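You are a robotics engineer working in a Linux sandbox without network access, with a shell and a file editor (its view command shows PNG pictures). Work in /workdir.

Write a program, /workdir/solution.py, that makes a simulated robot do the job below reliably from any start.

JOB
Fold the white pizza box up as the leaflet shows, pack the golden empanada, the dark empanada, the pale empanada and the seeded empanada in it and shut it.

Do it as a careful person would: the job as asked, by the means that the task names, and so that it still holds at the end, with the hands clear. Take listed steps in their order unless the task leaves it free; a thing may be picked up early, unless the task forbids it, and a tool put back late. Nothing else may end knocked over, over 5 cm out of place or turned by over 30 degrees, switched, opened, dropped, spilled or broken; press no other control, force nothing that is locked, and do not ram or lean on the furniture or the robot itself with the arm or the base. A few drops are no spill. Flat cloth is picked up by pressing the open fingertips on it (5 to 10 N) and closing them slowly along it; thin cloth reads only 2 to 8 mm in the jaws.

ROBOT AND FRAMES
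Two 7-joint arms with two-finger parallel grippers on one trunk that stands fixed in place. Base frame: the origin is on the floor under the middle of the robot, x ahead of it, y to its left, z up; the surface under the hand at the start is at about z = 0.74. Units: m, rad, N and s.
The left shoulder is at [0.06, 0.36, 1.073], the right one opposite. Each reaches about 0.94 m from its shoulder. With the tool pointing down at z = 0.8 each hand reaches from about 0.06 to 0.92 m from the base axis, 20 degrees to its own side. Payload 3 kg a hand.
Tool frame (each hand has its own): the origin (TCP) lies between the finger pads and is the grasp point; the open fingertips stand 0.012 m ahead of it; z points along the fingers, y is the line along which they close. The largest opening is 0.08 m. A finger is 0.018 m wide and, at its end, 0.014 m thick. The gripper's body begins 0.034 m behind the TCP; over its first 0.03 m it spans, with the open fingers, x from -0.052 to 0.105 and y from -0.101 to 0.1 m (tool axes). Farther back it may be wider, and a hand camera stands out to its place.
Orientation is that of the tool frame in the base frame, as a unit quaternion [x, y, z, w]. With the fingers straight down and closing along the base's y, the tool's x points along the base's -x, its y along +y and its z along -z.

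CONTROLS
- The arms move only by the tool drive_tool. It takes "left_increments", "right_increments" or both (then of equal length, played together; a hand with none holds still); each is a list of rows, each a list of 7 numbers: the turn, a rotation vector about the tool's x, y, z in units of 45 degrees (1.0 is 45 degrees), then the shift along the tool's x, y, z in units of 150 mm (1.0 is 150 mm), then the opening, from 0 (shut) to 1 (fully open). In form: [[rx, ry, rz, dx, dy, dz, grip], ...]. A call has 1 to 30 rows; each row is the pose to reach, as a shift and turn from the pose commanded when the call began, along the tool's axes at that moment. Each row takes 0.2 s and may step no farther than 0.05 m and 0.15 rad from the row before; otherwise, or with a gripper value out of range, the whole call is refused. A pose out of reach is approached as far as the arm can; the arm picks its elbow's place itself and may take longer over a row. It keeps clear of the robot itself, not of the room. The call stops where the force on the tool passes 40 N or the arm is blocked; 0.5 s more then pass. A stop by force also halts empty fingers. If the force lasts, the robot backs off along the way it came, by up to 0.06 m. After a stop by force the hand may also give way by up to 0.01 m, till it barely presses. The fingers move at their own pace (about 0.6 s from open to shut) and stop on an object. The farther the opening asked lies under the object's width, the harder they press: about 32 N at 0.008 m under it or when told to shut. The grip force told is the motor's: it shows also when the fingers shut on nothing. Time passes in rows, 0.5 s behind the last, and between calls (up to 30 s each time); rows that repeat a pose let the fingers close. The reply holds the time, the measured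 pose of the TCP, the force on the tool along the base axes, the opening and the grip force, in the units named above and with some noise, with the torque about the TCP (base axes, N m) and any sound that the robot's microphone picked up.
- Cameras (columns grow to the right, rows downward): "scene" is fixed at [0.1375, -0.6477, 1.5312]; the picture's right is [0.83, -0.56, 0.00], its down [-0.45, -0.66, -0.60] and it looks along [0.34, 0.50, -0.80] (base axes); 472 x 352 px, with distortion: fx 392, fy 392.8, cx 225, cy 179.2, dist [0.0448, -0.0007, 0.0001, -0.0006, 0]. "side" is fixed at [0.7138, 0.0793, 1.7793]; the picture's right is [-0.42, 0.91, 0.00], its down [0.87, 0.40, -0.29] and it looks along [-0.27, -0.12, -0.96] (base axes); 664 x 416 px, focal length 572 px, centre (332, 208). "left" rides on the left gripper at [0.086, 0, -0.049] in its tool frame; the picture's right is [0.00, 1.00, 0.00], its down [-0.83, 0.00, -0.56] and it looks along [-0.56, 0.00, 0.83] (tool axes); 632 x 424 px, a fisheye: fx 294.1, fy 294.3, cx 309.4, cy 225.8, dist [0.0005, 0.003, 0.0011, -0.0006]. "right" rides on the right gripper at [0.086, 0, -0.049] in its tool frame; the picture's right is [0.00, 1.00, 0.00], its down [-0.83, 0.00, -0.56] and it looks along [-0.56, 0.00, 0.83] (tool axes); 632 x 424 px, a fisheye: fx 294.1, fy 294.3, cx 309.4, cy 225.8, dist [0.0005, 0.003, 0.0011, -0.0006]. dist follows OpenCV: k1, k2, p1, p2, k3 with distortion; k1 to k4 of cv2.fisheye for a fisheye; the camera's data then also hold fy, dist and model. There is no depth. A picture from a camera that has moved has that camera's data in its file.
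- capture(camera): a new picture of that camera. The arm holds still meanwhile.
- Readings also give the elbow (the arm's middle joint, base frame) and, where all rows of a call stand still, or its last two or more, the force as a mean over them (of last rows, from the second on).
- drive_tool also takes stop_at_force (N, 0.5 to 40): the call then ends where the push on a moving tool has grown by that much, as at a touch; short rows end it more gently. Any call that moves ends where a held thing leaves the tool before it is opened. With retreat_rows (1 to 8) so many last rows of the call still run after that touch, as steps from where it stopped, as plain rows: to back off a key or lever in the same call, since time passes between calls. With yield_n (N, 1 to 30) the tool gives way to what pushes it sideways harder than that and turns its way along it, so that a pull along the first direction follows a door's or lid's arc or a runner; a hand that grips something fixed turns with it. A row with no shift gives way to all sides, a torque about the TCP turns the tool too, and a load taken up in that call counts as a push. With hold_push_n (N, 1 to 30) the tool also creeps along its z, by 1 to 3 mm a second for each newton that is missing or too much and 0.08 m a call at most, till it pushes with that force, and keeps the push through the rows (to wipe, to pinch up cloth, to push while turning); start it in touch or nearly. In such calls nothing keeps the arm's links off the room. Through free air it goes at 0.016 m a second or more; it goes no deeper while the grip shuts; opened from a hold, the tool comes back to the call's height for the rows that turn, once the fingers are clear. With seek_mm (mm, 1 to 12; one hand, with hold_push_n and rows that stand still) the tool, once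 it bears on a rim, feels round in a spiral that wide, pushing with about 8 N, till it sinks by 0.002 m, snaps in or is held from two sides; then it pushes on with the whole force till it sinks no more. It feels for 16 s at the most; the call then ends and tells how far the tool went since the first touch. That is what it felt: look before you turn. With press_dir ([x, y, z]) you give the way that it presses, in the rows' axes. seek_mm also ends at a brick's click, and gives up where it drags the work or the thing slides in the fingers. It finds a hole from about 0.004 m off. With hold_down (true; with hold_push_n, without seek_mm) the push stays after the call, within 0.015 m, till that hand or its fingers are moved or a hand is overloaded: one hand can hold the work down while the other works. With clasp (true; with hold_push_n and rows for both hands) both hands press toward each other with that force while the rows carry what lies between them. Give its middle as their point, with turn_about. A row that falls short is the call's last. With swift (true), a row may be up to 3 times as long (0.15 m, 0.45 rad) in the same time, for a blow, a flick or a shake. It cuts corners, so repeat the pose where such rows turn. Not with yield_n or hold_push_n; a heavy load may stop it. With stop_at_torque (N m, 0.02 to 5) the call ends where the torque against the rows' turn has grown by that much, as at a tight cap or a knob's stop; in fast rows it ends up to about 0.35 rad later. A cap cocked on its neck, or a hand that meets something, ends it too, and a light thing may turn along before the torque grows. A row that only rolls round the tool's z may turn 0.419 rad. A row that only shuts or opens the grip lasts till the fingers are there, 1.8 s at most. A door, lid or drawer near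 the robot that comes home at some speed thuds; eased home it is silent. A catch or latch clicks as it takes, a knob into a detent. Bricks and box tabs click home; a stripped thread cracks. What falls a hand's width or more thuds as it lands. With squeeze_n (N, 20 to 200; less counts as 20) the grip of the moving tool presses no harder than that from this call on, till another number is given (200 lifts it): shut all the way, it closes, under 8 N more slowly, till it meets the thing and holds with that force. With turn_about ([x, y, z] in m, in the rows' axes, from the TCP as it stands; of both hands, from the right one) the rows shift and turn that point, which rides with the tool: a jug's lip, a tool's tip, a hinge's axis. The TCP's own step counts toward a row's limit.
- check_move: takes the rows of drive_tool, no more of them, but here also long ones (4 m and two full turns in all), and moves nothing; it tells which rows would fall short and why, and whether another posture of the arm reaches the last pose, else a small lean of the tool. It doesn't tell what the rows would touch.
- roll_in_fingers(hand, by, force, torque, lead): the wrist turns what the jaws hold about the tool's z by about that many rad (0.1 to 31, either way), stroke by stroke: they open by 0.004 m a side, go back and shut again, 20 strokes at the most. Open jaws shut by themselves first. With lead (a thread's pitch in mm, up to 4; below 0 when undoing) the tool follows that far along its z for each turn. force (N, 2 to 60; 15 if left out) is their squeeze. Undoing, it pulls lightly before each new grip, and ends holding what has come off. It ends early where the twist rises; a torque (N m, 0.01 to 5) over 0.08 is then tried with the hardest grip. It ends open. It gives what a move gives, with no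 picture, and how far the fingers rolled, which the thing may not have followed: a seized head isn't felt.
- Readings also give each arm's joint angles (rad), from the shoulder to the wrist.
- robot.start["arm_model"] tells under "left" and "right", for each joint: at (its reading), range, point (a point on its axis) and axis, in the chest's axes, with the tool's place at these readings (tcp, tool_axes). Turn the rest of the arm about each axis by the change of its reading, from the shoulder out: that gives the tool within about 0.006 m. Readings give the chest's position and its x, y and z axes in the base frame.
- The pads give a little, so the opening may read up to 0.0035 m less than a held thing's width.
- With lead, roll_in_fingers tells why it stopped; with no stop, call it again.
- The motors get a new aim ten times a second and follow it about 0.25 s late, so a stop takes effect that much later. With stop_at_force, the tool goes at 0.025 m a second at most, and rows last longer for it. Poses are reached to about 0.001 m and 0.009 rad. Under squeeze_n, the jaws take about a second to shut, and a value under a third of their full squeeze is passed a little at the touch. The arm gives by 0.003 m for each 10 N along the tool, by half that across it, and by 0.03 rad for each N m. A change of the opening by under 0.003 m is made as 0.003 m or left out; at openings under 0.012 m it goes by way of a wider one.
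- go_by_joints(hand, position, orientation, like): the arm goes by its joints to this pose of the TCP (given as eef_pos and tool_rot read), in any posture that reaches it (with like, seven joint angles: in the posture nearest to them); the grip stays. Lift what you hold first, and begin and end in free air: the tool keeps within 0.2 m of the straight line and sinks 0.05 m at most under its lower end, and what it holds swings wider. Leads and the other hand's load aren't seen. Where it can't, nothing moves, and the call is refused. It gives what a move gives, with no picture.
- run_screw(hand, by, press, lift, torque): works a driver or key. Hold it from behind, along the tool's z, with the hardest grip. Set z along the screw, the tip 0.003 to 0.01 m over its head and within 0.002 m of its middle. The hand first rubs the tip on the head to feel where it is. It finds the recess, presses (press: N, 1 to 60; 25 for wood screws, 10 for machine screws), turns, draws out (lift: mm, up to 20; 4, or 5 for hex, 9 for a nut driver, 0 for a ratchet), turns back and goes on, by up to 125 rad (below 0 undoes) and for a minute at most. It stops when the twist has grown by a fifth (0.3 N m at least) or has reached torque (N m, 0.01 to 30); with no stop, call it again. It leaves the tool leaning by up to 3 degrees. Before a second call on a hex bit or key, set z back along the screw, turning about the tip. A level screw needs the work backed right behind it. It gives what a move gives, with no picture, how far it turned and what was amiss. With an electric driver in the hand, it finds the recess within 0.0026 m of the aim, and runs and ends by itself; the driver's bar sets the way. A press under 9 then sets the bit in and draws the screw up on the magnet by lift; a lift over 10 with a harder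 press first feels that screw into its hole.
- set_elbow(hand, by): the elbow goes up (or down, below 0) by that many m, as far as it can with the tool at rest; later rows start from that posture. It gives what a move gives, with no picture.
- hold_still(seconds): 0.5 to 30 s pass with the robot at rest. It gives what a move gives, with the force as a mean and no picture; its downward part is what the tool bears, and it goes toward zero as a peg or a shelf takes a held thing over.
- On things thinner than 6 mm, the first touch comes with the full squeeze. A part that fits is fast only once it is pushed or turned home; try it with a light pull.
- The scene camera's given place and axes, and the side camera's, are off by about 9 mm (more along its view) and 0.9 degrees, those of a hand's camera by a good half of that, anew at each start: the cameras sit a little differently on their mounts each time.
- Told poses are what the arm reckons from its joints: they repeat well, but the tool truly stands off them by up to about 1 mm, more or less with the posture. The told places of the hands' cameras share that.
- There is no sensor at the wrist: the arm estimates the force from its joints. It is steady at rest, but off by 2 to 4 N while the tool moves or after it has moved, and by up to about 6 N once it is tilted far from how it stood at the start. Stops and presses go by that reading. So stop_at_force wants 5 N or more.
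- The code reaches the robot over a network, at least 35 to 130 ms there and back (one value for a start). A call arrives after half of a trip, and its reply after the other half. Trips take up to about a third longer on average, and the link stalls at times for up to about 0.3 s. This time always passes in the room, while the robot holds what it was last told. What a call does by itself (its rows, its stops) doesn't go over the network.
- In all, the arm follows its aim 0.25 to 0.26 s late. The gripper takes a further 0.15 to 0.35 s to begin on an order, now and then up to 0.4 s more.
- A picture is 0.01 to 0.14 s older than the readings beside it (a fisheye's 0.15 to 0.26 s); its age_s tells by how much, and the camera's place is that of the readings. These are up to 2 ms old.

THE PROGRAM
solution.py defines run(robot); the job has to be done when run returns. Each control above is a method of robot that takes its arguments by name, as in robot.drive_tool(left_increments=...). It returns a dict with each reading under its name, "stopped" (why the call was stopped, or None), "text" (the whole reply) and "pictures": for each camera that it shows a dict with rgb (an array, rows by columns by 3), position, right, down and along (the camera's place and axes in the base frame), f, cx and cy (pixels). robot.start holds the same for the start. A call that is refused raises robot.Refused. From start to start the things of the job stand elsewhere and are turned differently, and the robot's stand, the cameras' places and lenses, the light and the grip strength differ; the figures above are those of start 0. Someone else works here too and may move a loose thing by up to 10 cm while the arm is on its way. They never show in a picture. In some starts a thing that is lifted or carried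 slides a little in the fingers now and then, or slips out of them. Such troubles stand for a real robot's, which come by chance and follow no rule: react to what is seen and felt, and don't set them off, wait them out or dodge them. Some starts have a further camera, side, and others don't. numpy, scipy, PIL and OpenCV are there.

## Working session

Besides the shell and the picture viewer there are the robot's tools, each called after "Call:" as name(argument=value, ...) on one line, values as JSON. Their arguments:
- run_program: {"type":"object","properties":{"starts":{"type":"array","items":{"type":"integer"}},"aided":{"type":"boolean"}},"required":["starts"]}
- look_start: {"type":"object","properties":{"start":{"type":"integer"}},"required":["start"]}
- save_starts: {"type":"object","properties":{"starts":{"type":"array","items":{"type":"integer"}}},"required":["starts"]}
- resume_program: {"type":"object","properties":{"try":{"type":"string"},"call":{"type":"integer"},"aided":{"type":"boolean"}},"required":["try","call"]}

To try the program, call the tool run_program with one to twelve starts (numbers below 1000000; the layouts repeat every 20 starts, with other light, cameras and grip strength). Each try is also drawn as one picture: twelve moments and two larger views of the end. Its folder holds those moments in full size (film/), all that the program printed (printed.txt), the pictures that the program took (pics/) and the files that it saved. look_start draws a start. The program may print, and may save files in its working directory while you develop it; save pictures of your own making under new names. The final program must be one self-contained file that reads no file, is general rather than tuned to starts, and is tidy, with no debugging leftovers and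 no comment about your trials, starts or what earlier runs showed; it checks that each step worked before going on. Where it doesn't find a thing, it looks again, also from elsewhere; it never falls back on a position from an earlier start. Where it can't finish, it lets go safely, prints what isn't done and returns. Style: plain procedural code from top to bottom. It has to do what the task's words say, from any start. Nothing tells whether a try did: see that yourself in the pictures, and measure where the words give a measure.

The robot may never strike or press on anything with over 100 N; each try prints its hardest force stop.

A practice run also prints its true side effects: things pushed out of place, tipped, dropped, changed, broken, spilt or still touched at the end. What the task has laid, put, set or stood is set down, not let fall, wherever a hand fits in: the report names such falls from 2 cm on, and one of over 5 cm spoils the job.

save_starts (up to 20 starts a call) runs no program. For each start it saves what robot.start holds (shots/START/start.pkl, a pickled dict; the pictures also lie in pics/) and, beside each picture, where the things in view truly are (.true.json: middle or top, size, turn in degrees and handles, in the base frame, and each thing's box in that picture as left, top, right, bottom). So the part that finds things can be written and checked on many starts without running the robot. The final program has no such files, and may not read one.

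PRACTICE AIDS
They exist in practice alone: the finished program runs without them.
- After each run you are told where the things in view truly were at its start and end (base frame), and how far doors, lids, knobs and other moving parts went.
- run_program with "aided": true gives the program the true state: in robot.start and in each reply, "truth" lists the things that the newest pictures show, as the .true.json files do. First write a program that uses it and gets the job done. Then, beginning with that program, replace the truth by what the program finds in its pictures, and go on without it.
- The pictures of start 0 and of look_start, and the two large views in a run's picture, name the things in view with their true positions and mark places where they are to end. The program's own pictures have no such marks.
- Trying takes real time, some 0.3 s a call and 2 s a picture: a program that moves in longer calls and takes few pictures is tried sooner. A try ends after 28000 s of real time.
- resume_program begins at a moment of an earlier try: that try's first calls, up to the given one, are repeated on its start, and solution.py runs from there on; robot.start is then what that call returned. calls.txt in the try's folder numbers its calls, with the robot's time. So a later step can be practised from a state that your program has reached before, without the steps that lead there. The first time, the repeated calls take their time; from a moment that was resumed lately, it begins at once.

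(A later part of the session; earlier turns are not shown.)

View /workdir/runs/082_start145/film.png

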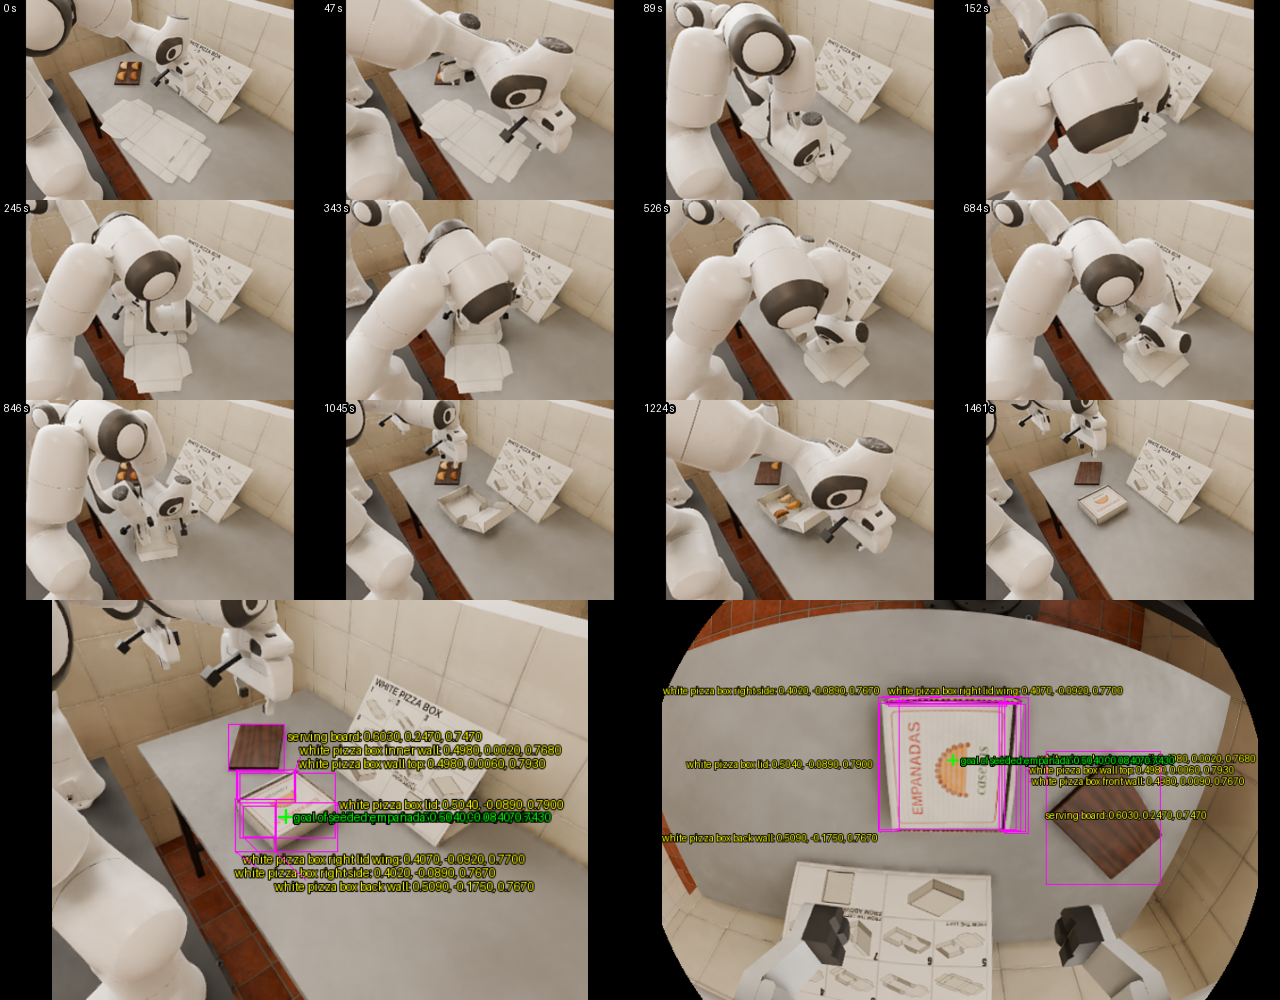

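Call:
run_program(starts=[152,153,154,155,156,157,158,159,161,164,165,169])

```text
start 152: the program ran to its end; ended at 1418 s after 756 calls; force stops 0; side effects: none; picture: runs/083_start152/film.png
truly, at the start (base frame, m): white pizza box middle [0.387, -0.203, 0.741], turned -177.0 degrees; golden empanada middle [0.463, 0.184, 0.767], turned -44.0 degrees; white pizza box inside top [0.387, -0.204, 0.743], turned -177.0 degrees; dark empanada middle [0.413, 0.122, 0.767], turned -37.0 degrees; pale empanada middle [0.556, 0.105, 0.767], turned -35.0 degrees; seeded empanada middle [0.503, 0.045, 0.767], turned -42.0 degrees; white pizza box left back ear middle [0.52, -0.312, 0.741], turned to 0.0 degrees (shut 90.0, open 0.0); white pizza box left side middle [0.514, -0.196, 0.741], turned to 0.0 degrees (shut 90.0, open 0.0); white pizza box back wall middle [0.394, -0.32, 0.741], turned to -0.0 degrees (shut 90.0, open 0.0); leaflet middle [0.759, -0.308, 0.873], turned -102.0 degrees; white pizza box left lid wing middle [0.517, -0.429, 0.741], turned to 0.0 degrees (shut 90.0, open 0.0); white pizza box lid middle [0.4, -0.432, 0.741], turned to 0.0 degrees (shut 90.0, open 0.0); serving board middle [0.481, 0.113, 0.747], turned -130.0 degrees; white pizza box left front ear middle [0.508, -0.078, 0.741], turned to -0.0 degrees (shut 90.0, open 0.0); white pizza box right back ear middle [0.267, -0.326, 0.741], turned to 0.0 degrees (shut 90.0, open 0.0); white pizza box front wall middle [0.381, -0.086, 0.741], turned to -0.0 degrees (shut 90.0, open 0.0)
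truly, at the end (base frame, m): white pizza box middle [0.461, -0.151, 0.741], turned -176.0 degrees; golden empanada middle [0.511, -0.186, 0.756], turned -172.0 degrees; white pizza box inside top [0.461, -0.152, 0.743], turned -176.0 degrees; dark empanada middle [0.419, -0.191, 0.756], turned 4.0 degrees; pale empanada middle [0.505, -0.116, 0.756], turned -179.0 degrees; seeded empanada middle [0.415, -0.121, 0.756], turned 3.0 degrees; white pizza box lid middle [0.462, -0.158, 0.79], turned to 93.9 degrees (shut 90.0, open 0.0); white pizza box wall top middle [0.455, -0.062, 0.793], turned to 81.0 degrees (shut 90.0, open 0.0); white pizza box right lid wing middle [0.365, -0.161, 0.77], turned to 91.2 degrees (shut 90.0, open 0.0); white pizza box right side middle [0.36, -0.157, 0.767], turned to 89.8 degrees (shut 90.0, open 0.0); white pizza box right front ear middle [0.383, -0.067, 0.767], turned to 89.6 degrees (shut 90.0, open 0.0); white pizza box right back ear middle [0.394, -0.244, 0.767], turned to 89.5 degrees (shut 90.0, open 0.0); white pizza box inner wall middle [0.456, -0.066, 0.768], turned to 98.1 degrees (shut 90.0, open 0.0); white pizza box lid flap middle [0.456, -0.071, 0.767], turned to 85.9 degrees (shut 90.0, open 0.0); white pizza box front wall middle [0.455, -0.059, 0.767], turned to 89.5 degrees (shut 90.0, open 0.0); white pizza box back wall middle [0.467, -0.243, 0.767], turned to 87.6 degrees (shut 90.0, open 0.0)
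truly, parts that move: white pizza box left back ear turns from 90 (shut) to 0 (open) degrees: 0 at the start, -42.9 to 148.7 on the way, 89.5 at the end; white pizza box left side turns from 90 (shut) to 0 (open) degrees: 0 at the start, 0 to 150.4 on the way, 89.7 at the end; white pizza box back wall turns from 90 (shut) to 0 (open) degrees: -0 at the start, -0.7 to 90.5 on the way, 87.6 at the end; white pizza box left lid wing turns from 90 (shut) to 0 (open) degrees: 0 at the start, 0 to 156.7 on the way, 90 at the end; white pizza box lid turns from 90 (shut) to 0 (open) degrees: 0 at the start, -1.4 to 93.9 on the way, 93.9 at the end; white pizza box left front ear turns from 90 (shut) to 0 (open) degrees: -0 at the start, -42.9 to 144.4 on the way, 89.6 at the end; white pizza box right back ear turns from 90 (shut) to 0 (open) degrees: 0 at the start, -27.9 to 146.1 on the way, 89.5 at the end; white pizza box front wall turns from 90 (shut) to 0 (open) degrees: -0 at the start, -0 to 90.6 on the way, 89.5 at the end
the empanada has slipped out
the box may have moved

start 153: the program ran to its end; ended at 1265 s after 682 calls; force stops 0; side effects: none; picture: runs/083_start153/film.png
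truly, at the start (base frame, m): white pizza box middle [0.435, -0.142, 0.741], turned 167.0 degrees; golden empanada middle [0.428, 0.179, 0.767], turned 88.0 degrees; white pizza box inside top [0.434, -0.144, 0.743], turned 167.0 degrees; dark empanada middle [0.508, 0.183, 0.767], turned 95.0 degrees; pale empanada middle [0.425, 0.3, 0.767], turned 97.0 degrees; seeded empanada middle [0.505, 0.301, 0.767], turned 90.0 degrees; white pizza box front wall middle [0.462, -0.028, 0.741], turned to -0.0 degrees (shut 90.0, open 0.0); white pizza box left side middle [0.559, -0.171, 0.741], turned to 0.0 degrees (shut 90.0, open 0.0); white pizza box left front ear middle [0.585, -0.057, 0.741], turned to -0.0 degrees (shut 90.0, open 0.0); white pizza box wall top middle [0.468, 0.0, 0.741], turned to -0.0 degrees (shut 90.0, open 0.0); white pizza box inner wall middle [0.475, 0.027, 0.741], turned to -0.0 degrees (shut 90.0, open 0.0); white pizza box back wall middle [0.408, -0.257, 0.741], turned to -0.0 degrees (shut 90.0, open 0.0); serving board middle [0.47, 0.24, 0.747], turned 2.0 degrees; white pizza box left back ear middle [0.532, -0.285, 0.741], turned to 0.0 degrees (shut 90.0, open 0.0); white pizza box right side middle [0.311, -0.113, 0.741], turned to 0.0 degrees (shut 90.0, open 0.0); white pizza box right front ear middle [0.338, 0.001, 0.741], turned to -0.0 degrees (shut 90.0, open 0.0)
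truly, at the end (base frame, m): white pizza box middle [0.503, -0.082, 0.741], turned -176.0 degrees; golden empanada middle [0.55, -0.115, 0.756], turned -176.0 degrees; white pizza box inside top [0.503, -0.084, 0.743], turned -176.0 degrees; dark empanada middle [0.464, -0.123, 0.756], turned 4.0 degrees; pale empanada middle [0.545, -0.048, 0.756], turned -175.0 degrees; seeded empanada middle [0.458, -0.055, 0.756], turned 3.0 degrees; serving board middle [0.47, 0.24, 0.747], turned 2.0 degrees; white pizza box lid middle [0.503, -0.089, 0.789], turned to 94.5 degrees (shut 90.0, open 0.0); white pizza box wall top middle [0.496, 0.006, 0.793], turned to 81.4 degrees (shut 90.0, open 0.0); white pizza box right lid wing middle [0.407, -0.094, 0.769], turned to 91.6 degrees (shut 90.0, open 0.0); white pizza box right side middle [0.402, -0.09, 0.767], turned to 89.8 degrees (shut 90.0, open 0.0); white pizza box right back ear middle [0.437, -0.176, 0.767], turned to 89.5 degrees (shut 90.0, open 0.0); white pizza box right front ear middle [0.424, 0.001, 0.767], turned to 89.6 degrees (shut 90.0, open 0.0); white pizza box inner wall middle [0.496, 0.003, 0.768], turned to 97.7 degrees (shut 90.0, open 0.0); white pizza box lid flap middle [0.497, -0.002, 0.765], turned to 85.3 degrees (shut 90.0, open 0.0); white pizza box back wall middle [0.51, -0.174, 0.767], turned to 87.7 degrees (shut 90.0, open 0.0)
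truly, parts that move: white pizza box front wall turns from 90 (shut) to 0 (open) degrees: -0 at the start, -1.3 to 90.6 on the way, 89.5 at the end; white pizza box left side turns from 90 (shut) to 0 (open) degrees: 0 at the start, 0 to 147.1 on the way, 89.6 at the end; white pizza box left front ear turns from 90 (shut) to 0 (open) degrees: -0 at the start, -29.2 to 142.1 on the way, 89.6 at the end; white pizza box wall top turns from 90 (shut) to 0 (open) degrees: -0 at the start, -0.1 to 98 on the way, 81.4 at the end; white pizza box inner wall turns from 90 (shut) to 0 (open) degrees: -0 at the start, -0 to 110.3 on the way, 97.7 at the end; white pizza box back wall turns from 90 (shut) to 0 (open) degrees: -0 at the start, -0.4 to 90.5 on the way, 87.7 at the end; white pizza box left back ear turns from 90 (shut) to 0 (open) degrees: 0 at the start, -29.2 to 147.9 on the way, 89.7 at the end; white pizza box right side turns from 90 (shut) to 0 (open) degrees: 0 at the start, 0 to 148.1 on the way, 89.8 at the end
the box may have moved

start 154: the program ran to its end; ended at 1244 s after 655 calls; force stops 0; side effects: none; picture: runs/083_start154/film.png
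truly, at the start (base frame, m): white pizza box middle [0.554, -0.168, 0.741], turned 161.0 degrees; golden empanada middle [0.417, 0.132, 0.767], turned 70.0 degrees; white pizza box inside top [0.553, -0.169, 0.743], turned 161.0 degrees; dark empanada middle [0.495, 0.112, 0.767], turned 77.0 degrees; pale empanada middle [0.451, 0.248, 0.767], turned 79.0 degrees; seeded empanada middle [0.528, 0.225, 0.767], turned 72.0 degrees; serving board middle [0.475, 0.178, 0.747], turned -16.0 degrees; white pizza box back wall middle [0.516, -0.279, 0.741], turned to -0.0 degrees (shut 90.0, open 0.0); white pizza box left back ear middle [0.637, -0.319, 0.741], turned to 0.0 degrees (shut 90.0, open 0.0); white pizza box left side middle [0.674, -0.208, 0.741], turned to 0.0 degrees (shut 90.0, open 0.0); leaflet middle [0.848, -0.294, 0.873], turned -97.0 degrees; white pizza box lid middle [0.481, -0.385, 0.741], turned to 0.0 degrees (shut 90.0, open 0.0); white pizza box left lid wing middle [0.59, -0.426, 0.741], turned to 0.0 degrees (shut 90.0, open 0.0); white pizza box right back ear middle [0.396, -0.238, 0.741], turned to 0.0 degrees (shut 90.0, open 0.0); white pizza box right side middle [0.433, -0.127, 0.741], turned to 0.0 degrees (shut 90.0, open 0.0); white pizza box front wall middle [0.591, -0.057, 0.741], turned to -0.0 degrees (shut 90.0, open 0.0)
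truly, at the end (base frame, m): white pizza box middle [0.502, -0.09, 0.741], turned -176.0 degrees; golden empanada middle [0.549, -0.125, 0.756], turned 180.0 degrees; white pizza box inside top [0.502, -0.092, 0.743], turned -176.0 degrees; dark empanada middle [0.461, -0.13, 0.756], turned 6.0 degrees; pale empanada middle [0.545, -0.056, 0.756], turned -176.0 degrees; seeded empanada middle [0.457, -0.062, 0.756], turned 4.0 degrees; white pizza box lid middle [0.502, -0.097, 0.789], turned to 94.3 degrees (shut 90.0, open 0.0); white pizza box wall top middle [0.496, -0.002, 0.793], turned to 80.4 degrees (shut 90.0, open 0.0); white pizza box right lid wing middle [0.406, -0.101, 0.769], turned to 91.6 degrees (shut 90.0, open 0.0); white pizza box right side middle [0.401, -0.097, 0.767], turned to 90.0 degrees (shut 90.0, open 0.0); serving board middle [0.475, 0.178, 0.747], turned -16.0 degrees; white pizza box right front ear middle [0.424, -0.007, 0.767], turned to 89.6 degrees (shut 90.0, open 0.0); white pizza box right back ear middle [0.435, -0.183, 0.767], turned to 89.5 degrees (shut 90.0, open 0.0); white pizza box inner wall middle [0.496, -0.006, 0.769], turned to 98.7 degrees (shut 90.0, open 0.0); white pizza box lid flap middle [0.497, -0.01, 0.765], turned to 85.5 degrees (shut 90.0, open 0.0); white pizza box front wall middle [0.496, 0.002, 0.767], turned to 89.5 degrees (shut 90.0, open 0.0)
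truly, parts that move: white pizza box back wall turns from 90 (shut) to 0 (open) degrees: -0 at the start, -0.7 to 90.5 on the way, 87.8 at the end; white pizza box left back ear turns from 90 (shut) to 0 (open) degrees: 0 at the start, -32.3 to 149.3 on the way, 89.5 at the end; white pizza box left side turns from 90 (shut) to 0 (open) degrees: 0 at the start, 0 to 147.8 on the way, 89.6 at the end; white pizza box lid turns from 90 (shut) to 0 (open) degrees: 0 at the start, -2.7 to 94.3 on the way, 94.3 at the end; white pizza box left lid wing turns from 90 (shut) to 0 (open) degrees: 0 at the start, 0 to 156.7 on the way, 90.1 at the end; white pizza box right back ear turns from 90 (shut) to 0 (open) degrees: 0 at the start, -31.8 to 148.9 on the way, 89.5 at the end; white pizza box right side turns from 90 (shut) to 0 (open) degrees: 0 at the start, 0 to 147.7 on the way, 90 at the end; white pizza box front wall turns from 90 (shut) to 0 (open) degrees: -0 at the start, -0 to 90.9 on the way, 89.5 at the end
the box may have moved

start 155: the program ran to its end; ended at 1218 s after 661 calls; force stops 0; side effects: none; picture: runs/083_start155/film.png
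truly, at the start (base frame, m): white pizza box middle [0.495, -0.256, 0.741], turned 166.0 degrees; golden empanada middle [0.452, 0.111, 0.767], turned 99.0 degrees; white pizza box inside top [0.494, -0.258, 0.743], turned 166.0 degrees; dark empanada middle [0.53, 0.13, 0.767], turned 106.0 degrees; pale empanada middle [0.427, 0.23, 0.767], turned 108.0 degrees; seeded empanada middle [0.505, 0.246, 0.767], turned 101.0 degrees; white pizza box left side middle [0.618, -0.286, 0.741], turned to 0.0 degrees (shut 90.0, open 0.0); white pizza box front wall middle [0.523, -0.142, 0.741], turned to -0.0 degrees (shut 90.0, open 0.0); white pizza box left front ear middle [0.646, -0.172, 0.741], turned to -0.0 degrees (shut 90.0, open 0.0); white pizza box wall top middle [0.529, -0.114, 0.741], turned to -0.0 degrees (shut 90.0, open 0.0); white pizza box inner wall middle [0.536, -0.087, 0.741], turned to -0.0 degrees (shut 90.0, open 0.0); serving board middle [0.481, 0.179, 0.747], turned 13.0 degrees; white pizza box back wall middle [0.467, -0.37, 0.741], turned to -0.0 degrees (shut 90.0, open 0.0); white pizza box left back ear middle [0.59, -0.4, 0.741], turned to 0.0 degrees (shut 90.0, open 0.0); white pizza box right side middle [0.371, -0.226, 0.741], turned to 0.0 degrees (shut 90.0, open 0.0); white pizza box right front ear middle [0.399, -0.112, 0.741], turned to -0.0 degrees (shut 90.0, open 0.0)
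truly, at the end (base frame, m): white pizza box middle [0.503, -0.091, 0.741], turned -176.0 degrees; golden empanada middle [0.553, -0.125, 0.756], turned -176.0 degrees; white pizza box inside top [0.503, -0.093, 0.743], turned -176.0 degrees; dark empanada middle [0.461, -0.132, 0.756], turned 2.0 degrees; pale empanada middle [0.548, -0.057, 0.756], turned -172.0 degrees; seeded empanada middle [0.454, -0.063, 0.756], turned 9.0 degrees; white pizza box lid middle [0.503, -0.098, 0.789], turned to 94.5 degrees (shut 90.0, open 0.0); white pizza box wall top middle [0.497, -0.003, 0.793], turned to 83.7 degrees (shut 90.0, open 0.0); white pizza box right lid wing middle [0.407, -0.102, 0.769], turned to 91.2 degrees (shut 90.0, open 0.0); white pizza box right side middle [0.402, -0.098, 0.767], turned to 89.7 degrees (shut 90.0, open 0.0); serving board middle [0.481, 0.179, 0.747], turned 13.0 degrees; white pizza box right back ear middle [0.436, -0.184, 0.767], turned to 89.5 degrees (shut 90.0, open 0.0); white pizza box inner wall middle [0.497, -0.006, 0.768], turned to 95.4 degrees (shut 90.0, open 0.0); white pizza box lid flap middle [0.497, -0.011, 0.765], turned to 85.3 degrees (shut 90.0, open 0.0); white pizza box front wall middle [0.496, 0.001, 0.767], turned to 89.5 degrees (shut 90.0, open 0.0); white pizza box back wall middle [0.51, -0.183, 0.767], turned to 87.7 degrees (shut 90.0, open 0.0)
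truly, parts that move: white pizza box left side turns from 90 (shut) to 0 (open) degrees: 0 at the start, 0 to 147.9 on the way, 89.6 at the end; white pizza box front wall turns from 90 (shut) to 0 (open) degrees: -0 at the start, -0 to 90.6 on the way, 89.5 at the end; white pizza box left front ear turns from 90 (shut) to 0 (open) degrees: -0 at the start, -32.8 to 144.6 on the way, 89.6 at the end; white pizza box wall top turns from 90 (shut) to 0 (open) degrees: -0 at the start, -0 to 97.8 on the way, 83.7 at the end; white pizza box inner wall turns from 90 (shut) to 0 (open) degrees: -0 at the start, -0 to 110.8 on the way, 95.4 at the end; white pizza box back wall turns from 90 (shut) to 0 (open) degrees: -0 at the start, -3.5 to 90.5 on the way, 87.7 at the end; white pizza box left back ear turns from 90 (shut) to 0 (open) degrees: 0 at the start, -32.7 to 146.8 on the way, 89.6 at the end; white pizza box right side turns from 90 (shut) to 0 (open) degrees: 0 at the start, 0 to 147.8 on the way, 89.7 at the end

start 156: the program ran to its end; ended at 1242 s after 679 calls; force stops 1, the hardest at 40 N; side effects: none; picture: runs/083_start156/film.png
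truly, at the start (base frame, m): white pizza box middle [0.476, -0.249, 0.741], turned 154.0 degrees; golden empanada middle [0.727, 0.209, 0.767], turned -131.0 degrees; white pizza box inside top [0.475, -0.251, 0.743], turned 154.0 degrees; dark empanada middle [0.662, 0.256, 0.767], turned -124.0 degrees; pale empanada middle [0.653, 0.113, 0.767], turned -122.0 degrees; seeded empanada middle [0.59, 0.162, 0.767], turned -129.0 degrees; white pizza box left side middle [0.59, -0.306, 0.741], turned to 0.0 degrees (shut 90.0, open 0.0); serving board middle [0.656, 0.187, 0.747], turned 143.0 degrees; white pizza box left front ear middle [0.642, -0.2, 0.741], turned to -0.0 degrees (shut 90.0, open 0.0); leaflet middle [0.878, -0.288, 0.873], turned -78.0 degrees; white pizza box left back ear middle [0.538, -0.41, 0.741], turned to 0.0 degrees (shut 90.0, open 0.0); white pizza box front wall middle [0.528, -0.144, 0.741], turned to -0.0 degrees (shut 90.0, open 0.0); white pizza box wall top middle [0.541, -0.118, 0.741], turned to -0.0 degrees (shut 90.0, open 0.0); white pizza box inner wall middle [0.553, -0.093, 0.741], turned to -0.0 degrees (shut 90.0, open 0.0); white pizza box back wall middle [0.424, -0.354, 0.741], turned to -0.0 degrees (shut 90.0, open 0.0); white pizza box left lid wing middle [0.477, -0.51, 0.741], turned to 0.0 degrees (shut 90.0, open 0.0)
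truly, at the end (base frame, m): white pizza box middle [0.504, -0.087, 0.741], turned -176.0 degrees; golden empanada middle [0.552, -0.121, 0.756], turned -175.0 degrees; white pizza box inside top [0.504, -0.088, 0.743], turned -176.0 degrees; dark empanada middle [0.46, -0.127, 0.756], turned 4.0 degrees; pale empanada middle [0.547, -0.053, 0.756], turned -178.0 degrees; seeded empanada middle [0.459, -0.058, 0.756], turned 0.0 degrees; white pizza box lid middle [0.504, -0.094, 0.789], turned to 94.5 degrees (shut 90.0, open 0.0); white pizza box wall top middle [0.498, 0.002, 0.793], turned to 79.9 degrees (shut 90.0, open 0.0); white pizza box right lid wing middle [0.408, -0.098, 0.769], turned to 90.8 degrees (shut 90.0, open 0.0); white pizza box right side middle [0.403, -0.094, 0.767], turned to 89.8 degrees (shut 90.0, open 0.0); white pizza box right front ear middle [0.426, -0.003, 0.767], turned to 89.6 degrees (shut 90.0, open 0.0); white pizza box right back ear middle [0.437, -0.18, 0.767], turned to 89.5 degrees (shut 90.0, open 0.0); white pizza box inner wall middle [0.498, -0.002, 0.769], turned to 99.2 degrees (shut 90.0, open 0.0); white pizza box lid flap middle [0.499, -0.007, 0.765], turned to 85.3 degrees (shut 90.0, open 0.0); white pizza box front wall middle [0.498, 0.005, 0.767], turned to 89.5 degrees (shut 90.0, open 0.0); white pizza box back wall middle [0.51, -0.179, 0.767], turned to 87.7 degrees (shut 90.0, open 0.0)
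truly, parts that move: white pizza box left side turns from 90 (shut) to 0 (open) degrees: 0 at the start, 0 to 147.5 on the way, 89.6 at the end; white pizza box left front ear turns from 90 (shut) to 0 (open) degrees: -0 at the start, -30.7 to 140.4 on the way, 89.6 at the end; white pizza box left back ear turns from 90 (shut) to 0 (open) degrees: 0 at the start, -30.6 to 148.4 on the way, 89.7 at the end; white pizza box front wall turns from 90 (shut) to 0 (open) degrees: -0 at the start, -0.1 to 90.8 on the way, 89.5 at the end; white pizza box wall top turns from 90 (shut) to 0 (open) degrees: -0 at the start, -0 to 97.6 on the way, 79.9 at the end; white pizza box inner wall turns from 90 (shut) to 0 (open) degrees: -0 at the start, -0 to 109.8 on the way, 99.2 at the end; white pizza box back wall turns from 90 (shut) to 0 (open) degrees: -0 at the start, -0.6 to 90.5 on the way, 87.7 at the end; white pizza box left lid wing turns from 90 (shut) to 0 (open) degrees: 0 at the start, 0 to 154 on the way, 90 at the end
a move of the left hand has stopped in row 1 (right hand): the force on the tool passed its limit at 40 N (the readings are from after the stop); the commanded pose is now the measured one
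the box may have moved

start 157: the program ran to its end; ended at 1268 s after 710 calls; force stops 1, the hardest at 40 N; side effects: none; picture: runs/083_start157/film.png
truly, at the start (base frame, m): white pizza box middle [0.524, -0.198, 0.741], turned -164.0 degrees; golden empanada middle [0.46, 0.299, 0.767], turned -23.0 degrees; white pizza box inside top [0.525, -0.2, 0.743], turned -164.0 degrees; dark empanada middle [0.436, 0.223, 0.767], turned -16.0 degrees; pale empanada middle [0.575, 0.257, 0.767], turned -14.0 degrees; seeded empanada middle [0.547, 0.183, 0.767], turned -21.0 degrees; serving board middle [0.503, 0.238, 0.747], turned -109.0 degrees; white pizza box front wall middle [0.491, -0.086, 0.741], turned to -0.0 degrees (shut 90.0, open 0.0); white pizza box wall top middle [0.483, -0.058, 0.741], turned to -0.0 degrees (shut 90.0, open 0.0); white pizza box inner wall middle [0.476, -0.031, 0.741], turned to -0.0 degrees (shut 90.0, open 0.0); white pizza box left front ear middle [0.613, -0.05, 0.741], turned to -0.0 degrees (shut 90.0, open 0.0); white pizza box left side middle [0.646, -0.163, 0.741], turned to 0.0 degrees (shut 90.0, open 0.0); white pizza box right front ear middle [0.369, -0.121, 0.741], turned to -0.0 degrees (shut 90.0, open 0.0); white pizza box right side middle [0.402, -0.234, 0.741], turned to 0.0 degrees (shut 90.0, open 0.0); white pizza box back wall middle [0.557, -0.311, 0.741], turned to -0.0 degrees (shut 90.0, open 0.0); white pizza box left back ear middle [0.679, -0.275, 0.741], turned to 0.0 degrees (shut 90.0, open 0.0)
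truly, at the end (base frame, m): white pizza box middle [0.503, -0.087, 0.741], turned -176.0 degrees; golden empanada middle [0.551, -0.121, 0.756], turned -176.0 degrees; white pizza box inside top [0.503, -0.088, 0.743], turned -176.0 degrees; dark empanada middle [0.46, -0.127, 0.756], turned 4.0 degrees; pale empanada middle [0.546, -0.054, 0.756], turned -176.0 degrees; seeded empanada middle [0.455, -0.06, 0.756], turned 6.0 degrees; white pizza box lid middle [0.503, -0.094, 0.789], turned to 94.5 degrees (shut 90.0, open 0.0); serving board middle [0.503, 0.238, 0.747], turned -109.0 degrees; white pizza box wall top middle [0.497, 0.002, 0.793], turned to 80.9 degrees (shut 90.0, open 0.0); white pizza box right lid wing middle [0.407, -0.097, 0.769], turned to 91.0 degrees (shut 90.0, open 0.0); white pizza box right side middle [0.402, -0.093, 0.767], turned to 89.7 degrees (shut 90.0, open 0.0); white pizza box right front ear middle [0.425, -0.003, 0.767], turned to 89.6 degrees (shut 90.0, open 0.0); white pizza box right back ear middle [0.436, -0.18, 0.767], turned to 89.5 degrees (shut 90.0, open 0.0); white pizza box inner wall middle [0.497, -0.002, 0.769], turned to 98.2 degrees (shut 90.0, open 0.0); white pizza box lid flap middle [0.498, -0.007, 0.765], turned to 85.3 degrees (shut 90.0, open 0.0); white pizza box front wall middle [0.497, 0.005, 0.767], turned to 89.5 degrees (shut 90.0, open 0.0)
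truly, parts that move: white pizza box front wall turns from 90 (shut) to 0 (open) degrees: -0 at the start, -0 to 90.9 on the way, 89.5 at the end; white pizza box wall top turns from 90 (shut) to 0 (open) degrees: -0 at the start, -0 to 98.1 on the way, 80.9 at the end; white pizza box inner wall turns from 90 (shut) to 0 (open) degrees: -0 at the start, -0 to 109.6 on the way, 98.2 at the end; white pizza box left front ear turns from 90 (shut) to 0 (open) degrees: -0 at the start, -27.9 to 141.7 on the way, 89.6 at the end; white pizza box left side turns from 90 (shut) to 0 (open) degrees: 0 at the start, 0 to 146.8 on the way, 89.6 at the end; white pizza box right front ear turns from 90 (shut) to 0 (open) degrees: -0 at the start, -28 to 143.3 on the way, 89.6 at the end; white pizza box right side turns from 90 (shut) to 0 (open) degrees: 0 at the start, 0 to 146.8 on the way, 89.7 at the end; white pizza box back wall turns from 90 (shut) to 0 (open) degrees: -0 at the start, -0.3 to 90.5 on the way, 87.7 at the end
a move of the left hand has stopped in row 13 (left hand): the force on the tool changed by as much as was asked; the commanded pose now lies on the row's line, as far along as the tool got
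a move of the left hand has stopped in row 11 (left hand): the force on the tool passed its limit at 40 N (the readings are from after the stop); the commanded pose is now the measured one
the empanada had to be pushed clear first
the box may have moved

start 158: the program ran to its end; ended at 1207 s after 656 calls; force stops 1, the hardest at 40 N; side effects: none; picture: runs/083_start158/film.png
truly, at the start (base frame, m): white pizza box middle [0.542, -0.082, 0.741], turned 177.0 degrees; golden empanada middle [0.731, 0.349, 0.767], turned -169.0 degrees; white pizza box inside top [0.542, -0.084, 0.743], turned 177.0 degrees; dark empanada middle [0.708, 0.426, 0.767], turned -162.0 degrees; pale empanada middle [0.613, 0.318, 0.767], turned -160.0 degrees; seeded empanada middle [0.594, 0.396, 0.767], turned -167.0 degrees; white pizza box left side middle [0.669, -0.088, 0.741], turned to 0.0 degrees (shut 90.0, open 0.0); white pizza box left front ear middle [0.675, 0.029, 0.741], turned to -0.0 degrees (shut 90.0, open 0.0); white pizza box front wall middle [0.548, 0.035, 0.741], turned to -0.0 degrees (shut 90.0, open 0.0); white pizza box wall top middle [0.55, 0.064, 0.741], turned to -0.0 degrees (shut 90.0, open 0.0); white pizza box inner wall middle [0.551, 0.092, 0.741], turned to -0.0 degrees (shut 90.0, open 0.0); white pizza box left back ear middle [0.663, -0.205, 0.741], turned to 0.0 degrees (shut 90.0, open 0.0); white pizza box back wall middle [0.537, -0.199, 0.741], turned to -0.0 degrees (shut 90.0, open 0.0); white pizza box right side middle [0.415, -0.076, 0.741], turned to 0.0 degrees (shut 90.0, open 0.0); white pizza box right front ear middle [0.421, 0.042, 0.741], turned to -0.0 degrees (shut 90.0, open 0.0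); serving board middle [0.662, 0.375, 0.747], turned 105.0 degrees
truly, at the end (base frame, m): white pizza box middle [0.502, -0.084, 0.741], turned -176.0 degrees; golden empanada middle [0.546, -0.119, 0.756], turned 176.0 degrees; white pizza box inside top [0.502, -0.085, 0.743], turned -176.0 degrees; dark empanada middle [0.459, -0.123, 0.756], turned 6.0 degrees; pale empanada middle [0.544, -0.05, 0.756], turned -176.0 degrees; seeded empanada middle [0.457, -0.055, 0.756], turned -2.0 degrees; white pizza box lid middle [0.502, -0.09, 0.789], turned to 93.8 degrees (shut 90.0, open 0.0); white pizza box wall top middle [0.496, 0.005, 0.793], turned to 81.3 degrees (shut 90.0, open 0.0); white pizza box right lid wing middle [0.405, -0.093, 0.769], turned to 90.6 degrees (shut 90.0, open 0.0); white pizza box right side middle [0.4, -0.09, 0.767], turned to 89.8 degrees (shut 90.0, open 0.0); white pizza box right front ear middle [0.424, 0.0, 0.767], turned to 89.6 degrees (shut 90.0, open 0.0); white pizza box inner wall middle [0.496, 0.001, 0.768], turned to 97.8 degrees (shut 90.0, open 0.0); white pizza box lid flap middle [0.497, -0.003, 0.765], turned to 86.2 degrees (shut 90.0, open 0.0); white pizza box front wall middle [0.496, 0.008, 0.767], turned to 89.5 degrees (shut 90.0, open 0.0); white pizza box back wall middle [0.507, -0.176, 0.767], turned to 88.4 degrees (shut 90.0, open 0.0); white pizza box left lid wing middle [0.599, -0.081, 0.769], turned to 90.3 degrees (shut 90.0, open 0.0)
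truly, parts that move: white pizza box left side turns from 90 (shut) to 0 (open) degrees: 0 at the start, 0 to 147 on the way, 89.6 at the end; white pizza box left front ear turns from 90 (shut) to 0 (open) degrees: -0 at the start, -28.5 to 143.3 on the way, 89.6 at the end; white pizza box front wall turns from 90 (shut) to 0 (open) degrees: -0 at the start, -0.1 to 92 on the way, 89.5 at the end; white pizza box wall top turns from 90 (shut) to 0 (open) degrees: -0 at the start, -0 to 97.7 on the way, 81.3 at the end; white pizza box inner wall turns from 90 (shut) to 0 (open) degrees: -0 at the start, -0 to 108.2 on the way, 97.8 at the end; white pizza box left back ear turns from 90 (shut) to 0 (open) degrees: 0 at the start, -28.4 to 149 on the way, 89.5 at the end; white pizza box back wall turns from 90 (shut) to 0 (open) degrees: -0 at the start, -0.8 to 90.5 on the way, 88.4 at the end; white pizza box right side turns from 90 (shut) to 0 (open) degrees: 0 at the start, 0 to 146.6 on the way, 89.8 at the end
a move of the left hand has stopped in row 23 (right hand): the force on the tool passed its limit at 40 N (the readings are from after the stop); the commanded pose is now the measured one
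the box may have moved

start 159: the program ran to its end; ended at 1297 s after 700 calls; force stops 0; side effects: none; picture: runs/083_start159/film.png
truly, at the start (base frame, m): white pizza box middle [0.445, -0.238, 0.741], turned 179.0 degrees; golden empanada middle [0.462, 0.132, 0.767], turned 3.0 degrees; white pizza box inside top [0.445, -0.239, 0.743], turned 179.0 degrees; dark empanada middle [0.473, 0.052, 0.767], turned 10.0 degrees; pale empanada middle [0.583, 0.145, 0.767], turned 12.0 degrees; seeded empanada middle [0.591, 0.065, 0.767], turned 5.0 degrees; leaflet middle [0.777, -0.36, 0.873], turned -99.0 degrees; white pizza box left back ear middle [0.57, -0.356, 0.741], turned to 0.0 degrees (shut 90.0, open 0.0); white pizza box left side middle [0.573, -0.24, 0.741], turned to 0.0 degrees (shut 90.0, open 0.0); white pizza box left lid wing middle [0.558, -0.472, 0.741], turned to 0.0 degrees (shut 90.0, open 0.0); white pizza box back wall middle [0.443, -0.355, 0.741], turned to -0.0 degrees (shut 90.0, open 0.0); white pizza box lid middle [0.441, -0.467, 0.741], turned to 0.0 degrees (shut 90.0, open 0.0); white pizza box left front ear middle [0.574, -0.122, 0.741], turned to -0.0 degrees (shut 90.0, open 0.0); serving board middle [0.527, 0.096, 0.747], turned -83.0 degrees; white pizza box front wall middle [0.447, -0.12, 0.741], turned to -0.0 degrees (shut 90.0, open 0.0); white pizza box right back ear middle [0.316, -0.352, 0.741], turned to 0.0 degrees (shut 90.0, open 0.0)
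truly, at the end (base frame, m): white pizza box middle [0.492, -0.121, 0.741], turned -176.0 degrees; golden empanada middle [0.539, -0.156, 0.756], turned -179.0 degrees; white pizza box inside top [0.492, -0.123, 0.743], turned -176.0 degrees; dark empanada middle [0.45, -0.161, 0.756], turned 6.0 degrees; pale empanada middle [0.536, -0.086, 0.756], turned -176.0 degrees; seeded empanada middle [0.445, -0.092, 0.756], turned 2.0 degrees; white pizza box lid middle [0.493, -0.128, 0.789], turned to 94.5 degrees (shut 90.0, open 0.0); white pizza box wall top middle [0.486, -0.033, 0.793], turned to 80.3 degrees (shut 90.0, open 0.0); white pizza box right lid wing middle [0.396, -0.132, 0.769], turned to 90.7 degrees (shut 90.0, open 0.0); white pizza box right side middle [0.391, -0.128, 0.767], turned to 89.9 degrees (shut 90.0, open 0.0); white pizza box right front ear middle [0.414, -0.038, 0.767], turned to 89.6 degrees (shut 90.0, open 0.0); white pizza box right back ear middle [0.425, -0.214, 0.767], turned to 89.5 degrees (shut 90.0, open 0.0); white pizza box inner wall middle [0.486, -0.036, 0.769], turned to 98.7 degrees (shut 90.0, open 0.0); white pizza box lid flap middle [0.487, -0.041, 0.765], turned to 85.3 degrees (shut 90.0, open 0.0); white pizza box front wall middle [0.486, -0.029, 0.767], turned to 89.5 degrees (shut 90.0, open 0.0); white pizza box back wall middle [0.498, -0.213, 0.767], turned to 87.7 degrees (shut 90.0, open 0.0)
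truly, parts that move: white pizza box left back ear turns from 90 (shut) to 0 (open) degrees: 0 at the start, -36.9 to 147.5 on the way, 89.5 at the end; white pizza box left side turns from 90 (shut) to 0 (open) degrees: 0 at the start, 0 to 148.9 on the way, 89.6 at the end; white pizza box left lid wing turns from 90 (shut) to 0 (open) degrees: 0 at the start, 0 to 156.2 on the way, 90 at the end; white pizza box back wall turns from 90 (shut) to 0 (open) degrees: -0 at the start, -0.5 to 90.5 on the way, 87.7 at the end; white pizza box lid turns from 90 (shut) to 0 (open) degrees: 0 at the start, -1.6 to 94.5 on the way, 94.5 at the end; white pizza box left front ear turns from 90 (shut) to 0 (open) degrees: -0 at the start, -36.9 to 141.4 on the way, 89.6 at the end; white pizza box front wall turns from 90 (shut) to 0 (open) degrees: -0 at the start, -0 to 90.6 on the way, 89.5 at the end; white pizza box right back ear turns from 90 (shut) to 0 (open) degrees: 0 at the start, -27.9 to 147.2 on the way, 89.5 at the end
the box may have moved

start 161: the program ran to its end; ended at 1287 s after 673 calls; force stops 0; side effects: none; picture: runs/083_start161/film.png
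truly, at the start (base frame, m): white pizza box middle [0.455, -0.273, 0.741], turned 171.0 degrees; golden empanada middle [0.431, 0.119, 0.767], turned 117.0 degrees; white pizza box inside top [0.455, -0.275, 0.743], turned 171.0 degrees; dark empanada middle [0.499, 0.161, 0.767], turned 124.0 degrees; pale empanada middle [0.37, 0.224, 0.767], turned 126.0 degrees; seeded empanada middle [0.439, 0.263, 0.767], turned 119.0 degrees; serving board middle [0.438, 0.192, 0.747], turned 31.0 degrees; white pizza box front wall middle [0.473, -0.157, 0.741], turned to -0.0 degrees (shut 90.0, open 0.0); white pizza box left side middle [0.581, -0.292, 0.741], turned to 0.0 degrees (shut 90.0, open 0.0); white pizza box wall top middle [0.477, -0.129, 0.741], turned to -0.0 degrees (shut 90.0, open 0.0); white pizza box left front ear middle [0.598, -0.176, 0.741], turned to -0.0 degrees (shut 90.0, open 0.0); white pizza box inner wall middle [0.481, -0.101, 0.741], turned to -0.0 degrees (shut 90.0, open 0.0); white pizza box back wall middle [0.438, -0.389, 0.741], turned to -0.0 degrees (shut 90.0, open 0.0); white pizza box right side middle [0.33, -0.254, 0.741], turned to 0.0 degrees (shut 90.0, open 0.0); white pizza box right front ear middle [0.347, -0.138, 0.741], turned to -0.0 degrees (shut 90.0, open 0.0); white pizza box left back ear middle [0.564, -0.408, 0.741], turned to 0.0 degrees (shut 90.0, open 0.0)
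truly, at the end (base frame, m): white pizza box middle [0.502, -0.081, 0.741], turned -176.0 degrees; golden empanada middle [0.552, -0.116, 0.756], turned -176.0 degrees; white pizza box inside top [0.502, -0.083, 0.743], turned -176.0 degrees; dark empanada middle [0.46, -0.122, 0.756], turned 4.0 degrees; pale empanada middle [0.547, -0.048, 0.756], turned -175.0 degrees; seeded empanada middle [0.455, -0.052, 0.756], turned 3.0 degrees; white pizza box lid middle [0.502, -0.088, 0.789], turned to 94.3 degrees (shut 90.0, open 0.0); white pizza box wall top middle [0.496, 0.007, 0.793], turned to 80.3 degrees (shut 90.0, open 0.0); serving board middle [0.438, 0.192, 0.747], turned 31.0 degrees; white pizza box right lid wing middle [0.406, -0.092, 0.769], turned to 91.1 degrees (shut 90.0, open 0.0); white pizza box right side middle [0.401, -0.088, 0.767], turned to 90.1 degrees (shut 90.0, open 0.0); white pizza box right back ear middle [0.435, -0.174, 0.767], turned to 89.5 degrees (shut 90.0, open 0.0); white pizza box right front ear middle [0.424, 0.002, 0.767], turned to 89.6 degrees (shut 90.0, open 0.0); white pizza box inner wall middle [0.496, 0.003, 0.769], turned to 98.8 degrees (shut 90.0, open 0.0); white pizza box back wall middle [0.508, -0.174, 0.767], turned to 87.9 degrees (shut 90.0, open 0.0); white pizza box lid flap middle [0.496, -0.001, 0.765], turned to 85.5 degrees (shut 90.0, open 0.0)
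truly, parts that move: white pizza box front wall turns from 90 (shut) to 0 (open) degrees: -0 at the start, -0 to 90.6 on the way, 89.5 at the end; white pizza box left side turns from 90 (shut) to 0 (open) degrees: 0 at the start, 0 to 146.9 on the way, 89.6 at the end; white pizza box wall top turns from 90 (shut) to 0 (open) degrees: -0 at the start, -0 to 98 on the way, 80.3 at the end; white pizza box left front ear turns from 90 (shut) to 0 (open) degrees: -0 at the start, -28 to 142.7 on the way, 89.6 at the end; white pizza box inner wall turns from 90 (shut) to 0 (open) degrees: -0 at the start, -0 to 110.2 on the way, 98.8 at the end; white pizza box back wall turns from 90 (shut) to 0 (open) degrees: -0 at the start, -0.8 to 90.5 on the way, 87.9 at the end; white pizza box right side turns from 90 (shut) to 0 (open) degrees: 0 at the start, 0 to 147.1 on the way, 90.1 at the end; white pizza box right front ear turns from 90 (shut) to 0 (open) degrees: -0 at the start, -29 to 144.7 on the way, 89.6 at the end
the box may have moved

start 164: the program ran to its end; ended at 1228 s after 670 calls; force stops 0; side effects: none; picture: runs/083_start164/film.png
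truly, at the start (base frame, m): white pizza box middle [0.442, 0.016, 0.741], turned -167.0 degrees; golden empanada middle [0.386, 0.367, 0.767], turned 69.0 degrees; white pizza box inside top [0.442, 0.014, 0.743], turned -167.0 degrees; dark empanada middle [0.463, 0.345, 0.767], turned 76.0 degrees; pale empanada middle [0.423, 0.482, 0.767], turned 78.0 degrees; seeded empanada middle [0.499, 0.457, 0.767], turned 71.0 degrees; white pizza box left side middle [0.566, 0.044, 0.741], turned to 0.0 degrees (shut 90.0, open 0.0); white pizza box front wall middle [0.416, 0.13, 0.741], turned to -0.0 degrees (shut 90.0, open 0.0); white pizza box left front ear middle [0.54, 0.158, 0.741], turned to -0.0 degrees (shut 90.0, open 0.0); white pizza box wall top middle [0.41, 0.159, 0.741], turned to -0.0 degrees (shut 90.0, open 0.0); serving board middle [0.445, 0.411, 0.747], turned -17.0 degrees; white pizza box inner wall middle [0.404, 0.186, 0.741], turned to -0.0 degrees (shut 90.0, open 0.0); white pizza box back wall middle [0.468, -0.098, 0.741], turned to -0.0 degrees (shut 90.0, open 0.0); white pizza box left back ear middle [0.592, -0.07, 0.741], turned to 0.0 degrees (shut 90.0, open 0.0); white pizza box right side middle [0.318, -0.012, 0.741], turned to 0.0 degrees (shut 90.0, open 0.0); white pizza box right front ear middle [0.292, 0.103, 0.741], turned to -0.0 degrees (shut 90.0, open 0.0)
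truly, at the end (base frame, m): white pizza box middle [0.504, -0.081, 0.741], turned -175.0 degrees; golden empanada middle [0.553, -0.114, 0.756], turned -177.0 degrees; white pizza box inside top [0.504, -0.083, 0.743], turned -175.0 degrees; dark empanada middle [0.462, -0.122, 0.756], turned 5.0 degrees; pale empanada middle [0.546, -0.047, 0.756], turned -177.0 degrees; seeded empanada middle [0.457, -0.052, 0.756], turned 0.0 degrees; serving board middle [0.445, 0.411, 0.747], turned -17.0 degrees; white pizza box lid middle [0.504, -0.088, 0.789], turned to 94.5 degrees (shut 90.0, open 0.0); white pizza box wall top middle [0.496, 0.007, 0.793], turned to 81.6 degrees (shut 90.0, open 0.0); white pizza box right lid wing middle [0.408, -0.094, 0.769], turned to 90.8 degrees (shut 90.0, open 0.0); white pizza box right side middle [0.403, -0.09, 0.767], turned to 89.7 degrees (shut 90.0, open 0.0); white pizza box right front ear middle [0.424, 0.001, 0.767], turned to 89.6 degrees (shut 90.0, open 0.0); white pizza box inner wall middle [0.497, 0.003, 0.768], turned to 97.5 degrees (shut 90.0, open 0.0); white pizza box lid flap middle [0.497, -0.001, 0.765], turned to 85.3 degrees (shut 90.0, open 0.0); white pizza box front wall middle [0.496, 0.01, 0.767], turned to 89.5 degrees (shut 90.0, open 0.0); white pizza box back wall middle [0.512, -0.173, 0.767], turned to 87.7 degrees (shut 90.0, open 0.0)
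truly, parts that move: white pizza box left side turns from 90 (shut) to 0 (open) degrees: 0 at the start, 0 to 147.4 on the way, 89.6 at the end; white pizza box front wall turns from 90 (shut) to 0 (open) degrees: -0 at the start, -0 to 90.7 on the way, 89.5 at the end; white pizza box left front ear turns from 90 (shut) to 0 (open) degrees: -0 at the start, -30.4 to 141.2 on the way, 89.6 at the end; white pizza box wall top turns from 90 (shut) to 0 (open) degrees: -0 at the start, -0 to 98.1 on the way, 81.6 at the end; white pizza box inner wall turns from 90 (shut) to 0 (open) degrees: -0 at the start, -0.1 to 109 on the way, 97.5 at the end; white pizza box back wall turns from 90 (shut) to 0 (open) degrees: -0 at the start, -0.4 to 90.5 on the way, 87.7 at the end; white pizza box left back ear turns from 90 (shut) to 0 (open) degrees: 0 at the start, -30.3 to 147.4 on the way, 89.5 at the end; white pizza box right side turns from 90 (shut) to 0 (open) degrees: 0 at the start, 0 to 146.9 on the way, 89.7 at the end
the box may have moved

start 165: the program ran to its end; ended at 1407 s after 750 calls; force stops 1, the hardest at 40 N; side effects: none; picture: runs/083_start165/film.png
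truly, at the start (base frame, m): white pizza box middle [0.459, -0.329, 0.741], turned 15.0 degrees; golden empanada middle [0.533, 0.225, 0.767], turned 49.0 degrees; white pizza box inside top [0.458, -0.327, 0.743], turned 15.0 degrees; dark empanada middle [0.598, 0.179, 0.767], turned 56.0 degrees; pale empanada middle [0.607, 0.322, 0.767], turned 58.0 degrees; seeded empanada middle [0.67, 0.273, 0.767], turned 51.0 degrees; white pizza box right back ear middle [0.55, -0.183, 0.741], turned to 0.0 degrees (shut 90.0, open 0.0); white pizza box back wall middle [0.428, -0.216, 0.741], turned to -0.0 degrees (shut 90.0, open 0.0); white pizza box right lid wing middle [0.51, -0.074, 0.741], turned to 0.0 degrees (shut 90.0, open 0.0); white pizza box right side middle [0.581, -0.295, 0.741], turned to 0.0 degrees (shut 90.0, open 0.0); white pizza box lid middle [0.398, -0.108, 0.741], turned to 0.0 degrees (shut 90.0, open 0.0); serving board middle [0.603, 0.247, 0.747], turned -37.0 degrees; white pizza box left back ear middle [0.305, -0.25, 0.741], turned to 0.0 degrees (shut 90.0, open 0.0); white pizza box lid flap middle [0.37, -0.004, 0.741], turned to 0.0 degrees (shut 90.0, open 0.0); white pizza box left lid wing middle [0.285, -0.135, 0.741], turned to 0.0 degrees (shut 90.0, open 0.0); white pizza box right front ear middle [0.612, -0.409, 0.741], turned to -0.0 degrees (shut 90.0, open 0.0)
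truly, at the end (base frame, m): white pizza box middle [0.503, -0.083, 0.741], turned -176.0 degrees; golden empanada middle [0.553, -0.116, 0.756], turned -176.0 degrees; white pizza box inside top [0.503, -0.084, 0.743], turned -176.0 degrees; dark empanada middle [0.46, -0.123, 0.756], turned 4.0 degrees; pale empanada middle [0.547, -0.049, 0.756], turned -178.0 degrees; seeded empanada middle [0.457, -0.055, 0.756], turned 4.0 degrees; white pizza box lid middle [0.503, -0.089, 0.789], turned to 94.4 degrees (shut 90.0, open 0.0); white pizza box wall top middle [0.497, 0.006, 0.793], turned to 82.4 degrees (shut 90.0, open 0.0); white pizza box right lid wing middle [0.407, -0.094, 0.769], turned to 90.5 degrees (shut 90.0, open 0.0); white pizza box right side middle [0.402, -0.09, 0.767], turned to 90.0 degrees (shut 90.0, open 0.0); white pizza box right front ear middle [0.425, 0.001, 0.767], turned to 89.6 degrees (shut 90.0, open 0.0); white pizza box inner wall middle [0.497, 0.002, 0.768], turned to 96.7 degrees (shut 90.0, open 0.0); white pizza box lid flap middle [0.497, -0.002, 0.765], turned to 85.5 degrees (shut 90.0, open 0.0); white pizza box front wall middle [0.497, 0.009, 0.767], turned to 89.5 degrees (shut 90.0, open 0.0); white pizza box back wall middle [0.509, -0.175, 0.767], turned to 87.8 degrees (shut 90.0, open 0.0); serving board middle [0.603, 0.247, 0.747], turned -37.0 degrees
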